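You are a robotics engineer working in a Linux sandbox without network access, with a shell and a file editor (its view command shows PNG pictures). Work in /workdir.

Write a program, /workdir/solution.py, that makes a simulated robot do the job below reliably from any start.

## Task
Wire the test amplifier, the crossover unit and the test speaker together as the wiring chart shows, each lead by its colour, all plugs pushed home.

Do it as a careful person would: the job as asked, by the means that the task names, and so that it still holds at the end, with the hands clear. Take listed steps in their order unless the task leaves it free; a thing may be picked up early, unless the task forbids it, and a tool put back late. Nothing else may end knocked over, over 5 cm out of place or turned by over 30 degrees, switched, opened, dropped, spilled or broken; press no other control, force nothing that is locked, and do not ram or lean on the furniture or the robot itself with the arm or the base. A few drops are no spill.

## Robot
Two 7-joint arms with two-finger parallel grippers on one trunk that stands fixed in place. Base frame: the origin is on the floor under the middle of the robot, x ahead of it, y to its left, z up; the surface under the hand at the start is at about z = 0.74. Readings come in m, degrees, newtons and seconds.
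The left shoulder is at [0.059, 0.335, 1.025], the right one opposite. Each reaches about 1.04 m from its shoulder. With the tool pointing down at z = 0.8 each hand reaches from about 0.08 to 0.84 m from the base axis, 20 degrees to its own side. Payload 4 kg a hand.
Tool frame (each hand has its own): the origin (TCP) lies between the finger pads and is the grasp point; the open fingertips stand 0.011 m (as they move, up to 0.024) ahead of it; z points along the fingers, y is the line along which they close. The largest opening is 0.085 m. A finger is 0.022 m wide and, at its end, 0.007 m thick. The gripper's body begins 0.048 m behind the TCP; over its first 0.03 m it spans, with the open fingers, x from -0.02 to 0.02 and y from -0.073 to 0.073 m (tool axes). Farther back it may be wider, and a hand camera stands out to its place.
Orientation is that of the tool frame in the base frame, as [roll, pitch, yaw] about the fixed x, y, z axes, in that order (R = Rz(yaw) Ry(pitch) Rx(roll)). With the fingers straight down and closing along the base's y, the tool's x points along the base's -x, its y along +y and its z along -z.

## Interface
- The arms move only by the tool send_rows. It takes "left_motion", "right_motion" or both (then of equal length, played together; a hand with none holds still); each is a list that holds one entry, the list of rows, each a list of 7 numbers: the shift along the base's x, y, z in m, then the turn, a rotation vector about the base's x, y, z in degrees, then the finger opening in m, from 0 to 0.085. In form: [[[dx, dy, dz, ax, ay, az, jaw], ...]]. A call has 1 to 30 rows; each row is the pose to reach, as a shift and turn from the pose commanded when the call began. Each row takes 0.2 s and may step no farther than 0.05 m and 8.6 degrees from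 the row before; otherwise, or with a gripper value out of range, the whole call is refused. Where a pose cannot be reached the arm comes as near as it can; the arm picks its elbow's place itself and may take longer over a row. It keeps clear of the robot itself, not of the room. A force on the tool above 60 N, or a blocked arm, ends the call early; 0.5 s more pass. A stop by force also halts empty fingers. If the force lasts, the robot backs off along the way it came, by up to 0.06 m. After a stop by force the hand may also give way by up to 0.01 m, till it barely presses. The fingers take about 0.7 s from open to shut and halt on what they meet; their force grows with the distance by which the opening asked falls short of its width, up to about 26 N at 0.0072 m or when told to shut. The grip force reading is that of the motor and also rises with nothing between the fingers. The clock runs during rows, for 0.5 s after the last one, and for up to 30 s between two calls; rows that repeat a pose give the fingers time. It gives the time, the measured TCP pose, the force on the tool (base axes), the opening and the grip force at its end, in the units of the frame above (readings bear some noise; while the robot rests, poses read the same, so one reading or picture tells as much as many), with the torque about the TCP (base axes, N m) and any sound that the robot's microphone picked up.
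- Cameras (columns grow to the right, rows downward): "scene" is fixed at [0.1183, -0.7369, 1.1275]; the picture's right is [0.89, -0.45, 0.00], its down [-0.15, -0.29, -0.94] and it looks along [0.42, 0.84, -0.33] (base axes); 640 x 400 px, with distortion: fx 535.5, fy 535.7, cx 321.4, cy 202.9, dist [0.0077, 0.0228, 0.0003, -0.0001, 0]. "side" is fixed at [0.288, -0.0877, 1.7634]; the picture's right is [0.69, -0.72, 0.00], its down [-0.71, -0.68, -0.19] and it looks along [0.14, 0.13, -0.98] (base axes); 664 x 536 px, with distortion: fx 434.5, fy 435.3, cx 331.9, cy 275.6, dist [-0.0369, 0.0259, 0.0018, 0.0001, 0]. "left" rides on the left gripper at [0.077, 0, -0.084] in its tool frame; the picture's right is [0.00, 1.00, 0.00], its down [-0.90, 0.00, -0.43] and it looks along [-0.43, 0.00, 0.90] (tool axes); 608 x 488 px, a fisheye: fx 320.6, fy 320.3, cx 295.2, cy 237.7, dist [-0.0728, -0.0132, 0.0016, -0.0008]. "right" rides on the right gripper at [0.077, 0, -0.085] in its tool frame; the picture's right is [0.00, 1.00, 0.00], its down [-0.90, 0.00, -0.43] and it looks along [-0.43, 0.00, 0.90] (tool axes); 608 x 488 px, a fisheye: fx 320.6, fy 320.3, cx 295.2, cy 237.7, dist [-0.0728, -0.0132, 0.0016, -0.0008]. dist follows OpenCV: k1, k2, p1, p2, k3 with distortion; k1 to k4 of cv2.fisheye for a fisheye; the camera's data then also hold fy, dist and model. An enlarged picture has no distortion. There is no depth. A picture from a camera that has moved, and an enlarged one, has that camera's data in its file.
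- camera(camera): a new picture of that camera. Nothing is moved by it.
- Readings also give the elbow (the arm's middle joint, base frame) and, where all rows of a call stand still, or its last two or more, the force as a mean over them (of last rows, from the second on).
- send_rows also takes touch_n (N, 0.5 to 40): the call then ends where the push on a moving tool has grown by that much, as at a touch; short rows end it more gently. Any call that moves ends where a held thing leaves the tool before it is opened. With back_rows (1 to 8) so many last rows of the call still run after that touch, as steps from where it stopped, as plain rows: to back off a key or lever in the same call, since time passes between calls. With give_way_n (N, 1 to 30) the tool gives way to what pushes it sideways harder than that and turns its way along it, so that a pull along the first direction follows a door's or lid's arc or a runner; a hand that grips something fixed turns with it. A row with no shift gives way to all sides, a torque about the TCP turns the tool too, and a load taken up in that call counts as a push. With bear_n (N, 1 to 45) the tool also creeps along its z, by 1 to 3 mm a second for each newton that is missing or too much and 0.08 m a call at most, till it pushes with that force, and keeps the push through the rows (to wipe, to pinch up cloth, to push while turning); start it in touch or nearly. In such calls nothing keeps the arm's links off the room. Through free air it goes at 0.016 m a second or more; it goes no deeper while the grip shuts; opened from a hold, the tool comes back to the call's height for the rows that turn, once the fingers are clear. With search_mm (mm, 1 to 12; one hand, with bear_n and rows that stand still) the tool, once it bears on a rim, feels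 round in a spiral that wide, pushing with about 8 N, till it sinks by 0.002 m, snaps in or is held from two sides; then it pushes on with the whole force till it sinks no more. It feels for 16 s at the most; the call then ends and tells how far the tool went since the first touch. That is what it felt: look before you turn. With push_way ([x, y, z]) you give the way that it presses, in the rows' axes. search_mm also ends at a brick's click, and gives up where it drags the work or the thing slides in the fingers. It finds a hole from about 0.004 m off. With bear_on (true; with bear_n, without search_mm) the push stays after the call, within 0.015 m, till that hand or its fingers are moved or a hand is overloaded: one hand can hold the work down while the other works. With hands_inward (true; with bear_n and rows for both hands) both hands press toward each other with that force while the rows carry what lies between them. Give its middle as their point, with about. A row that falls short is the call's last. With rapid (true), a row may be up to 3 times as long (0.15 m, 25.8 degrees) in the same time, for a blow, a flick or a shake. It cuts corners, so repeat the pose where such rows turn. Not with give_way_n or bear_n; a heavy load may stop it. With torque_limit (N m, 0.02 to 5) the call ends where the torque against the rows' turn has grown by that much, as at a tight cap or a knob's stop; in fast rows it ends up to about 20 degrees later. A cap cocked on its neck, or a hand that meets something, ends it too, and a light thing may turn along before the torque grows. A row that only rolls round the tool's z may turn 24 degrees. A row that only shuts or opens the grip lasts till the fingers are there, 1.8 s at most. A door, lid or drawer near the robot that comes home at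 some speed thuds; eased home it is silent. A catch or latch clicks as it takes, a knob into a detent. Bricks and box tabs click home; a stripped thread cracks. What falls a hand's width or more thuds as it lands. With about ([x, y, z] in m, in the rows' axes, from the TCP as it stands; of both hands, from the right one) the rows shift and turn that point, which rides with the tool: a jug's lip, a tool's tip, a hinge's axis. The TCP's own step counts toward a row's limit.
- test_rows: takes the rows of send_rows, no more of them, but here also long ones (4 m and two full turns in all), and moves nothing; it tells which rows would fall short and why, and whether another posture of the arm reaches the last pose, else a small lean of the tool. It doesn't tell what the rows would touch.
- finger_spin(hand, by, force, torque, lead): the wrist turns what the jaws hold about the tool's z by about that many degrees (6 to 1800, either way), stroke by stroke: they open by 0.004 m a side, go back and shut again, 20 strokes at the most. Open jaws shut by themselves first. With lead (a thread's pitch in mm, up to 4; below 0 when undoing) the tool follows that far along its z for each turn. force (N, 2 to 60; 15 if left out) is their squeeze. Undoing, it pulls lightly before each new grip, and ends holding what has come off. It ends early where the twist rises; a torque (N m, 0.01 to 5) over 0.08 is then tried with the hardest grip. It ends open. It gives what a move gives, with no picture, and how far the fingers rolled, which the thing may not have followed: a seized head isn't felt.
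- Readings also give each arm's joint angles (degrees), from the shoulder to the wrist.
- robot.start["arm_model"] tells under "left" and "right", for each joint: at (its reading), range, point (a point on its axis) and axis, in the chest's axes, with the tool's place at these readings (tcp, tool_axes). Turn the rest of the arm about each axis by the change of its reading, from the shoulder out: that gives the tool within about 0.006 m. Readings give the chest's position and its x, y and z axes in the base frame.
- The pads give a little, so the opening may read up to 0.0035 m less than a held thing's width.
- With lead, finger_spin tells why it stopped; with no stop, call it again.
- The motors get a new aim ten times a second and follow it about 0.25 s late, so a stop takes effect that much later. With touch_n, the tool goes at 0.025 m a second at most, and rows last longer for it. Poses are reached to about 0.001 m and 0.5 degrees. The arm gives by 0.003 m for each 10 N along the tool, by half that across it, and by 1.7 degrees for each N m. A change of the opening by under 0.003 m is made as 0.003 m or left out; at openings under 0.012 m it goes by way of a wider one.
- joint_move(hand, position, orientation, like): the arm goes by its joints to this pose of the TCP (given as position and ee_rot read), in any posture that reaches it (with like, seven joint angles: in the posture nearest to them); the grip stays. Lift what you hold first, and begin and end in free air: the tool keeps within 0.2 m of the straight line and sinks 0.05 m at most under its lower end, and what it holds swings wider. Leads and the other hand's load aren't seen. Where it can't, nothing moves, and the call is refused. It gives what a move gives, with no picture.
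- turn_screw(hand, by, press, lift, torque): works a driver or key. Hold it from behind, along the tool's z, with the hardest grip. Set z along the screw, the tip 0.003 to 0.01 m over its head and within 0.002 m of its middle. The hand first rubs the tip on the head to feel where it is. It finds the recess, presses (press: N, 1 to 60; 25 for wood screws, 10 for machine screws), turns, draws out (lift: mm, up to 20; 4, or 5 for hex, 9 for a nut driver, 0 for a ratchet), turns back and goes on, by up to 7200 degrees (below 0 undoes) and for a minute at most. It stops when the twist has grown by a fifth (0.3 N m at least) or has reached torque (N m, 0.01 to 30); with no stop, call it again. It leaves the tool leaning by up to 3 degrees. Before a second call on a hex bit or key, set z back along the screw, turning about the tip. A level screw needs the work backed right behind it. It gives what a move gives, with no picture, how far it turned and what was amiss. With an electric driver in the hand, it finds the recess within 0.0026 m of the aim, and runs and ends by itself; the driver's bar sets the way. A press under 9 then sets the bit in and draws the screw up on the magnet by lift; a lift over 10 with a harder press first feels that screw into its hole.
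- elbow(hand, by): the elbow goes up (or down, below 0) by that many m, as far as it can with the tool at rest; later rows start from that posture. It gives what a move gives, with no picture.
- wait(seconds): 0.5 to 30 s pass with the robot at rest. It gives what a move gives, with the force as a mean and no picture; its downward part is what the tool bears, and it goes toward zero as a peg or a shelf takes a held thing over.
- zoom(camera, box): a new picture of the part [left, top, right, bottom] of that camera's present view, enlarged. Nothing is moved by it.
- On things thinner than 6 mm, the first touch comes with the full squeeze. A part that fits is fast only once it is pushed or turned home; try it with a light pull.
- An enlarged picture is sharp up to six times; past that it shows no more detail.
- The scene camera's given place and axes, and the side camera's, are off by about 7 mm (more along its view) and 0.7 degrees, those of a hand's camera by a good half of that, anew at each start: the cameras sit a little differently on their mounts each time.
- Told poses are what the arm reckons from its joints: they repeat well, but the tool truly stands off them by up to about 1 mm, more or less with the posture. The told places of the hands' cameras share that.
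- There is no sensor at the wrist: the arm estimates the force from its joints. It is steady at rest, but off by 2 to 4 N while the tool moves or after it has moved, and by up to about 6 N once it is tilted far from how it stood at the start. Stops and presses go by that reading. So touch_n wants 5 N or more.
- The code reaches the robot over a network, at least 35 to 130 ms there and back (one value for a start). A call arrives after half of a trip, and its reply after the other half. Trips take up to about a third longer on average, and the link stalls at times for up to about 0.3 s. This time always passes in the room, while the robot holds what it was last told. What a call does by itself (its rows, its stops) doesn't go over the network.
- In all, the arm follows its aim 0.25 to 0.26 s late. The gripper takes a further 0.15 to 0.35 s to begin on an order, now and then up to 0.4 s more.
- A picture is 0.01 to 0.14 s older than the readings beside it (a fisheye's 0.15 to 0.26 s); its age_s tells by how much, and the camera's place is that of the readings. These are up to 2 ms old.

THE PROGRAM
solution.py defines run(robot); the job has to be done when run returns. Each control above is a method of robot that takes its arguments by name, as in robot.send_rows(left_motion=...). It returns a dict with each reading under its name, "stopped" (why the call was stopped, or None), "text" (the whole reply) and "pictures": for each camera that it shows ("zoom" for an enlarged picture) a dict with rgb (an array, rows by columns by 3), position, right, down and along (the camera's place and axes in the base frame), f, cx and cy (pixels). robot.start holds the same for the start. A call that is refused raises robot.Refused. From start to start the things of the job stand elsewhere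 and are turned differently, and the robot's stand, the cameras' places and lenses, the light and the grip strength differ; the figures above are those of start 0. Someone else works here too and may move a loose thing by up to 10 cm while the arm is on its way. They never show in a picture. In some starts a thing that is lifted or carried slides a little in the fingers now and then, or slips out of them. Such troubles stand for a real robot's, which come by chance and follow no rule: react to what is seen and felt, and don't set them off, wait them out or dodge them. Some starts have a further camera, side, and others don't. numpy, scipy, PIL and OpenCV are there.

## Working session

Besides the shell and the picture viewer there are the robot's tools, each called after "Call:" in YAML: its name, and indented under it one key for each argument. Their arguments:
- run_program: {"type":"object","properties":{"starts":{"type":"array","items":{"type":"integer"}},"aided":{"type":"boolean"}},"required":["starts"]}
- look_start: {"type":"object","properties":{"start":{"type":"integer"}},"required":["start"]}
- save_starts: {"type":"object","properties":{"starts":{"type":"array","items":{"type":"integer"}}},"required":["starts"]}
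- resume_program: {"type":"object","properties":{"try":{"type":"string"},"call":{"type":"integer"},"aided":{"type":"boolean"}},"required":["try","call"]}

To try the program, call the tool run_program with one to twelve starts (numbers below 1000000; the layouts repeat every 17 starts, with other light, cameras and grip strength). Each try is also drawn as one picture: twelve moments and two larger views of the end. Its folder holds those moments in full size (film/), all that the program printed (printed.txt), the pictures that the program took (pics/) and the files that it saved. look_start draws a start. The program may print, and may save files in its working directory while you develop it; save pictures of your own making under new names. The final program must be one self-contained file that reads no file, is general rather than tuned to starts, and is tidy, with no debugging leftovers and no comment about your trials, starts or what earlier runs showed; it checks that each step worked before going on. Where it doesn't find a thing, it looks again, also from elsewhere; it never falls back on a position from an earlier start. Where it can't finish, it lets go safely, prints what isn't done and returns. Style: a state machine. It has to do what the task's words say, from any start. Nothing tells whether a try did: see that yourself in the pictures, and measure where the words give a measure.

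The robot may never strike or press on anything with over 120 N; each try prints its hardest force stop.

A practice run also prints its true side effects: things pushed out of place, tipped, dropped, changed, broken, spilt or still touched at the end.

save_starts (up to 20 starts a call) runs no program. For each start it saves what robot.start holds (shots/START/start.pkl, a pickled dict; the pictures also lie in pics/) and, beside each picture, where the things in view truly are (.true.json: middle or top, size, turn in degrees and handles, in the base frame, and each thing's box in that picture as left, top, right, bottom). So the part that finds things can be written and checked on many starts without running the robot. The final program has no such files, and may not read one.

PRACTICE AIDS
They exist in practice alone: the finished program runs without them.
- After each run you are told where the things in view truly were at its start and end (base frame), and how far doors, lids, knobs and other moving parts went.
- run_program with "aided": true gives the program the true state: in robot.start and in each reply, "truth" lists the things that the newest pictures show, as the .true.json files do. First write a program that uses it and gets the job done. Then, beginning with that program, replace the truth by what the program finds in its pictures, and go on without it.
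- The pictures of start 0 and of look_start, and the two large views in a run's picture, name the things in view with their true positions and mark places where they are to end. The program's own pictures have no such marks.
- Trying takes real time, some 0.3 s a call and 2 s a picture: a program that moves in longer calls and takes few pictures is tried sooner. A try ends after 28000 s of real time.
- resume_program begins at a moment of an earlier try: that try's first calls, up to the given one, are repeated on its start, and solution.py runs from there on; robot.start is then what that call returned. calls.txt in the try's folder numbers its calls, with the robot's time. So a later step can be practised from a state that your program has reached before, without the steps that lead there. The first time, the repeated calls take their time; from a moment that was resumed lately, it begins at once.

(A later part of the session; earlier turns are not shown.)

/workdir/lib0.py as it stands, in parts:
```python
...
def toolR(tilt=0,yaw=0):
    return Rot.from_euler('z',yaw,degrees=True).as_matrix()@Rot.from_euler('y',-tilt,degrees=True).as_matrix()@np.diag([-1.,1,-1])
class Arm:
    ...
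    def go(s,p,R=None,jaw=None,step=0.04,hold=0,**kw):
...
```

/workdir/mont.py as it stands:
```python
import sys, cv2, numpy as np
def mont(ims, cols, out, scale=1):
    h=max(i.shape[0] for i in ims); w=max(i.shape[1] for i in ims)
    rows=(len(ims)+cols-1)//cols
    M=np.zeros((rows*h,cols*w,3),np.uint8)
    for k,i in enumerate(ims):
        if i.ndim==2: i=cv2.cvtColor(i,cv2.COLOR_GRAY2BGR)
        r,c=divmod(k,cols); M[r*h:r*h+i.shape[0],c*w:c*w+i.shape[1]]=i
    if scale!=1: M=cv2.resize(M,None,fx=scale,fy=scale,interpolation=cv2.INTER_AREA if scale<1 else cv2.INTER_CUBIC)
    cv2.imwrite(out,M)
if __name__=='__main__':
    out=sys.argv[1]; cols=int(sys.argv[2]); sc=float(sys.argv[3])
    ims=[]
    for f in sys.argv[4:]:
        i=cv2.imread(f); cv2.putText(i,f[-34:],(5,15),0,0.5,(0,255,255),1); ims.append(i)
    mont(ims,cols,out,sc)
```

View /workdir/view/a.png

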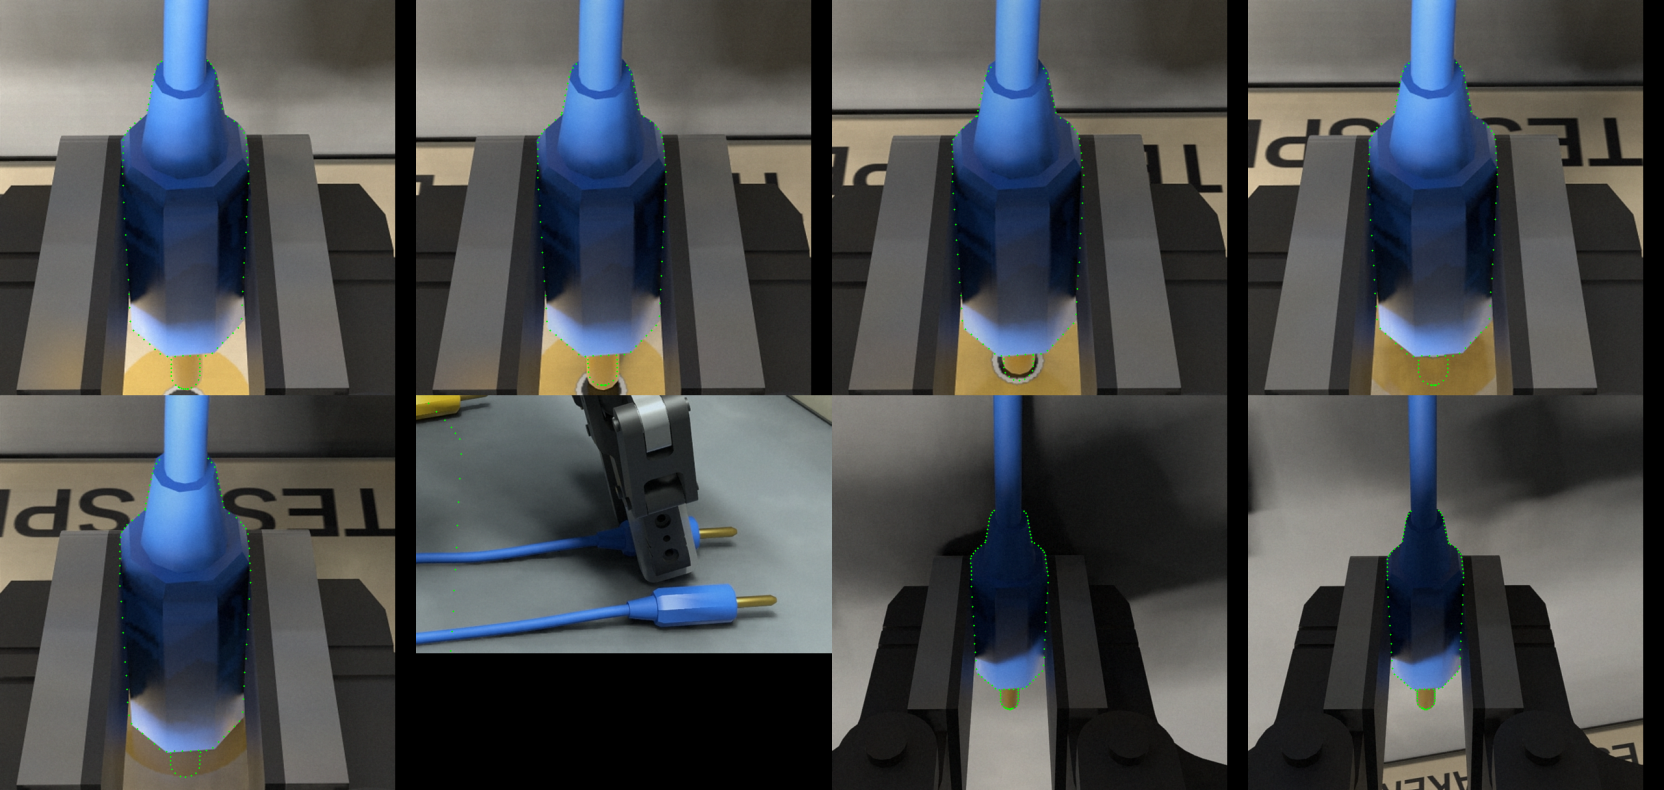

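```bash
cd /workdir; head -12 runs/004_start0/calls.txt | cut -c1-150; cat > ex5.py <<'E'
def run(robot):
    A=Arm(robot,'right')
    R=toolR(15,0); L=0.0205
    A.R=R; A.jaw=0.0
    s=np.array([0.610,-0.2293,0.7812]); home=s-[0.017,0,0]-R[:,2]*L
    A.p=home-[0.022,0,0]
    for off,bear in [((0,0),22),((1.5,0),10),((0,1.5),10),((-2,-2),22),((0,-3),22)]:
        print('=====',off,bear)
        p=home+np.array([-0.020,off[0]*1e-3,off[1]*1e-3])
        A.go(p,hold=1)
        o=A.go(p,hold=4,bear_n=bear,search_mm=4,push_way=[1,0,0])
        print(o['text'][:200].split('t:')[0],'|',o['text'].split('chest axes')[1][55:])
        robot.zoom(camera='right',box=[235,255,355,375])
        m=np.array(o['right_position'])
        o=A.go(A.p,hold=1)
        A.p=np.array(o['right_position'])
        o=A.go(A.p-[0.03,0,0],step=0.003,touch_n=30)
        print(o['text'].split('chest axes')[1][55:])
        A.p=np.array(o['right_position'])
E
cat lib0.py cam.py ex5.py > solution.py
```

```text
1 2.6 s send_rows
2 4.4 s send_rows
3 5.9 s send_rows
4 7.2 s send_rows
5 9.2 s send_rows
6 9.2 s zoom
7 10.4 s send_rows
8 11.6 s send_rows
9 11.6 s zoom
10 11.7 s zoom
11 12.8 s send_rows
12 14.0 s send_rows
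```

Call:
resume_program:
  try: "004_start0"
  call: 6

```text
start 0: the program ran to its end; ended at 76 s after 25 calls; force stops 0; side effects: vr blue lead a is still touched; picture: runs/007_start0/film.png
truly, at the start (base frame, m): black lead middle [0.408, 0.124, 0.743]; black plug middle [0.528, 0.165, 0.747], turned -83.0 degrees; black plug middle [0.535, 0.117, 0.747], turned -83.0 degrees; red lead middle [0.433, 0.249, 0.743]; red plug middle [0.543, 0.313, 0.747], turned -71.0 degrees; red plug middle [0.559, 0.268, 0.747], turned -71.0 degrees; blue lead middle [0.357, -0.217, 0.743]; blue plug middle [0.482, -0.235, 0.747], turned -109.0 degrees; blue plug middle [0.467, -0.28, 0.747], turned -109.0 degrees; green lead middle [0.438, 0.03, 0.743]; green plug middle [0.561, 0.06, 0.747], turned -88.0 degrees; green plug middle [0.563, 0.012, 0.747], turned -88.0 degrees; yellow lead middle [0.329, -0.056, 0.743]; yellow plug middle [0.455, -0.045, 0.747], turned -96.0 degrees; yellow plug middle [0.45, -0.093, 0.747], turned -96.0 degrees; test speaker middle [0.685, -0.25, 0.786], turned -90.0 degrees
truly, at the end (base frame, m): black lead middle [0.408, 0.124, 0.743]; black plug middle [0.528, 0.165, 0.747], turned -83.0 degrees; black plug middle [0.535, 0.117, 0.747], turned -83.0 degrees; red lead middle [0.433, 0.249, 0.743]; red plug middle [0.543, 0.313, 0.747], turned -71.0 degrees; red plug middle [0.559, 0.268, 0.747], turned -71.0 degrees; blue lead middle [0.425, -0.228, 0.753]; blue plug middle [0.557, -0.233, 0.775], turned -89.0 degrees; blue plug middle [0.506, -0.33, 0.747], turned -129.0 degrees; green lead middle [0.438, 0.03, 0.743]; green plug middle [0.561, 0.06, 0.747], turned -88.0 degrees; green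 plug middle [0.563, 0.012, 0.747], turned -88.0 degrees; yellow lead middle [0.329, -0.056, 0.743]; yellow plug middle [0.455, -0.045, 0.747], turned -96.0 degrees; yellow plug middle [0.45, -0.093, 0.747], turned -96.0 degrees; test speaker middle [0.685, -0.25, 0.786], turned -90.0 degrees
one
go right [ 0.5677 -0.2278  0.801 ] -> [0.5829, -0.2291, 0.8039] [-179.1, 10.3, 179.6] F [-2.2, -1.8, -0.5] w 0.0137 26.0 None t 24.4 [] 0.78
go right [ 0.5529 -0.2291  0.8039] -> [0.553, -0.2292, 0.8036] [-179.1, 10.1, 179.7] F [1.2, 0.4, -0.6] w 0.0137 25.7 None t 27.2 [] 3.3

===== (0, 1.5) 10
go right [ 0.5677 -0.2293  0.8025] -> [0.5678, -0.2293, 0.8025] [-179.1, 10.1, 179.6] F [0.4, 0.3, 1.7] w 0.0137 25.9 None t 28.1 [] 1.11
go right [ 0.5677 -0.2293  0.8025] -> [0.5792, -0.2292, 0.8056] [-178.8, 7.9, 179.7] F [1.0, 1.2, -0.3] w 0.0137 26.0 stopped in row 5 (right hand): it sank and bears again, or is held from two sides; the commanded pose is now the measured one t 33.0 [] 5.67
 | topped in row 5 (right hand): it sank and bears again, or is held from two sides; the commanded pose is now the measured one
go right [ 0.5677 -0.2293  0.8025] -> [0.5792, -0.2292, 0.8056] [-178.8, 7.9, 179.7] F [1.2, 1.0, -0.1] w 0.0137 26.2 None t 34.0 [] 0.73
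go right [ 0.5492 -0.2292  0.8056] -> [0.549, -0.2292, 0.806] [-178.8, 7.9, 179.8] F [0.8, -1.0, 1.1] w 0.0137 25.7 None t 36.7 [] 3.2

===== (-2, -2) 22
go right [ 0.5677 -0.2313  0.799 ] -> [0.568, -0.2311, 0.7987] [-178.8, 7.9, 179.7] F [1.4, -1.3, 0.8] w 0.0137 25.4 None t 37.7 [] 1.14
go right [ 0.5677 -0.2313  0.799 ] -> [0.581, -0.23, 0.808] [-179.7, 4.7, -179.6] F [-3.1, -0.7, 2.2] w 0.0137 25.7 stopped in row 5 (right hand): it sank and bears again, or is held from two sides; the commanded pose is now the measured one t 50.4 [] 18.29
 | 1.0]]
stopped in row 5 (right hand): it sank and bears again, or is held from two sides; the commanded pose is now the measured one
go right [ 0.5677 -0.2313  0.799 ] -> [0.5811, -0.23, 0.8082] [-179.5, 4.5, -179.6] F [-2.0, 0.0, 2.2] w 0.0137 25.9 None t 51.4 [] 0.89
go right [ 0.5511 -0.23    0.8082] -> [0.5514, -0.23, 0.8083] [-179.4, 4.3, -179.6] F [2.9, -0.6, 0.7] w 0.0137 26.2 None t 54.2 [] 3.38

===== (0, -3) 22
go right [ 0.5677 -0.2293  0.798 ] -> [0.5675, -0.2293, 0.7972] [-179.4, 4.2, -179.7] F [-0.2, 0.0, 0.9] w 0.0137 26.0 None t 55.1 [] 1.3
go right [ 0.5677 -0.2293  0.798 ] -> [0.5763, -0.231, 0.7976] [179.9, 4.0, -179.6] F [-5.2, 0.0, 4.1] w 0.0139 25.5 None t 72.7 [] 24.56
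 | 1.0]]
go right [ 0.5677 -0.2293  0.798 ] -> [0.5763, -0.231, 0.7975] [179.9, 3.9, -179.6] F [-5.0, 0.0, 3.8] w 0.0137 25.4 None t 73.7 [] 0.75
go right [ 0.5463 -0.231   0.7975] -> [0.5502, -0.2323, 0.796] [-179.4, 4.2, -179.5] F [2.7, 0.0, 0.0] w 0.0137 26.0 None t 76.4 [] 3.53
```

```bash
cd /workdir; head -20 runs/007_start0/printed.txt; python3 mont.py view/a.png 5 0.55 runs/007_start0/pics/*zoom.png
```

```text
===== (0, 0) 22
go right [ 0.5677 -0.2293  0.801 ] -> [0.5678, -0.2295, 0.8012] [-180.0, 14.9, 179.9] F [0.7, -1.2, 1.2] w 0.0137 25.7 None t 10.2 [] 0.96
go right [ 0.5677 -0.2293  0.801 ] -> [0.5887, -0.2301, 0.8029] [-179.7, 12.2, -179.6] F [-2.2, -0.8, 1.2] w 0.0137 26.4 stopped in row 5 (right hand): it sank and bears again, or is held from two sides; the commanded pose is now the measured one t 14.0 [] 5.11
 | eard: snap
stopped in row 5 (right hand): it sank and bears again, or is held from two sides; the commanded pose is now the measured one
go right [ 0.5677 -0.2293  0.801 ] -> [0.5887, -0.2301, 0.8029] [-179.7, 12.2, -179.6] F [-2.3, -0.8, 1.1] w 0.0137 26.2 None t 15.1 [] 0.77
go right [ 0.5587 -0.2301  0.8029] -> [0.5591, -0.2299, 0.8028] [-179.7, 12.2, -179.6] F [3.5, -0.9, 1.4] w 0.0137 25.6 None t 17.8 [] 3.5
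eard: pop
===== (1.5, 0) 10
go right [ 0.5677 -0.2278  0.801 ] -> [0.5677, -0.2278, 0.8005] [-179.7, 12.1, -179.6] F [-0.1, 0.8, 1.6] w 0.0137 25.9 None t 18.8 [] 1.14
go right [ 0.5677 -0.2278  0.801 ] -> [0.5829, -0.2291, 0.8039] [-179.1, 10.3, 179.6] F [-2.4, -1.7, -0.1] w 0.0137 25.9 stopped in row 5 (right hand): it sank and bears again, or is held from two sides; the commanded pose is now the measured one t 23.4 [] 5.59
 | topped in row 5 (right hand): it sank and bears again, or is held from two sides; the commanded pose is now the measured one
go right [ 0.5677 -0.2278  0.801 ] -> [0.5829, -0.2291, 0.8039] [-179.1, 10.3, 179.6] F [-2.2, -1.8, -0.5] w 0.0137 26.0 None t 24.4 [] 0.78
go right [ 0.5529 -0.2291  0.8039] -> [0.553, -0.2292, 0.8036] [-179.1, 10.1, 179.7] F [1.2, 0.4, -0.6] w 0.0137 25.7 None t 27.2 [] 3.3

===== (0, 1.5) 10
go right [ 0.5677 -0.2293  0.8025] -> [0.5678, -0.2293, 0.8025] [-179.1, 10.1, 179.6] F [0.4, 0.3, 1.7] w 0.0137 25.9 None t 28.1 [] 1.11
go right [ 0.5677 -0.2293  0.8025] -> [0.5792, -0.2292, 0.8056] [-178.8, 7.9, 179.7] F [1.0, 1.2, -0.3] w 0.0137 26.0 stopped in row 5 (right hand): it sank and bears again, or is held from two sides; the commanded pose is now the measured one t 33.0 [] 5.67
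 | topped in row 5 (right hand): it sank and bears again, or is held from two sides; the commanded pose is now the measured one
go right [ 0.5677 -0.2293  0.8025] -> [0.5792, -0.2292, 0.8056] [-178.8, 7.9, 179.7] F [1.2, 1.0, -0.1] w 0.0137 26.2 None t 34.0 [] 0.73
```

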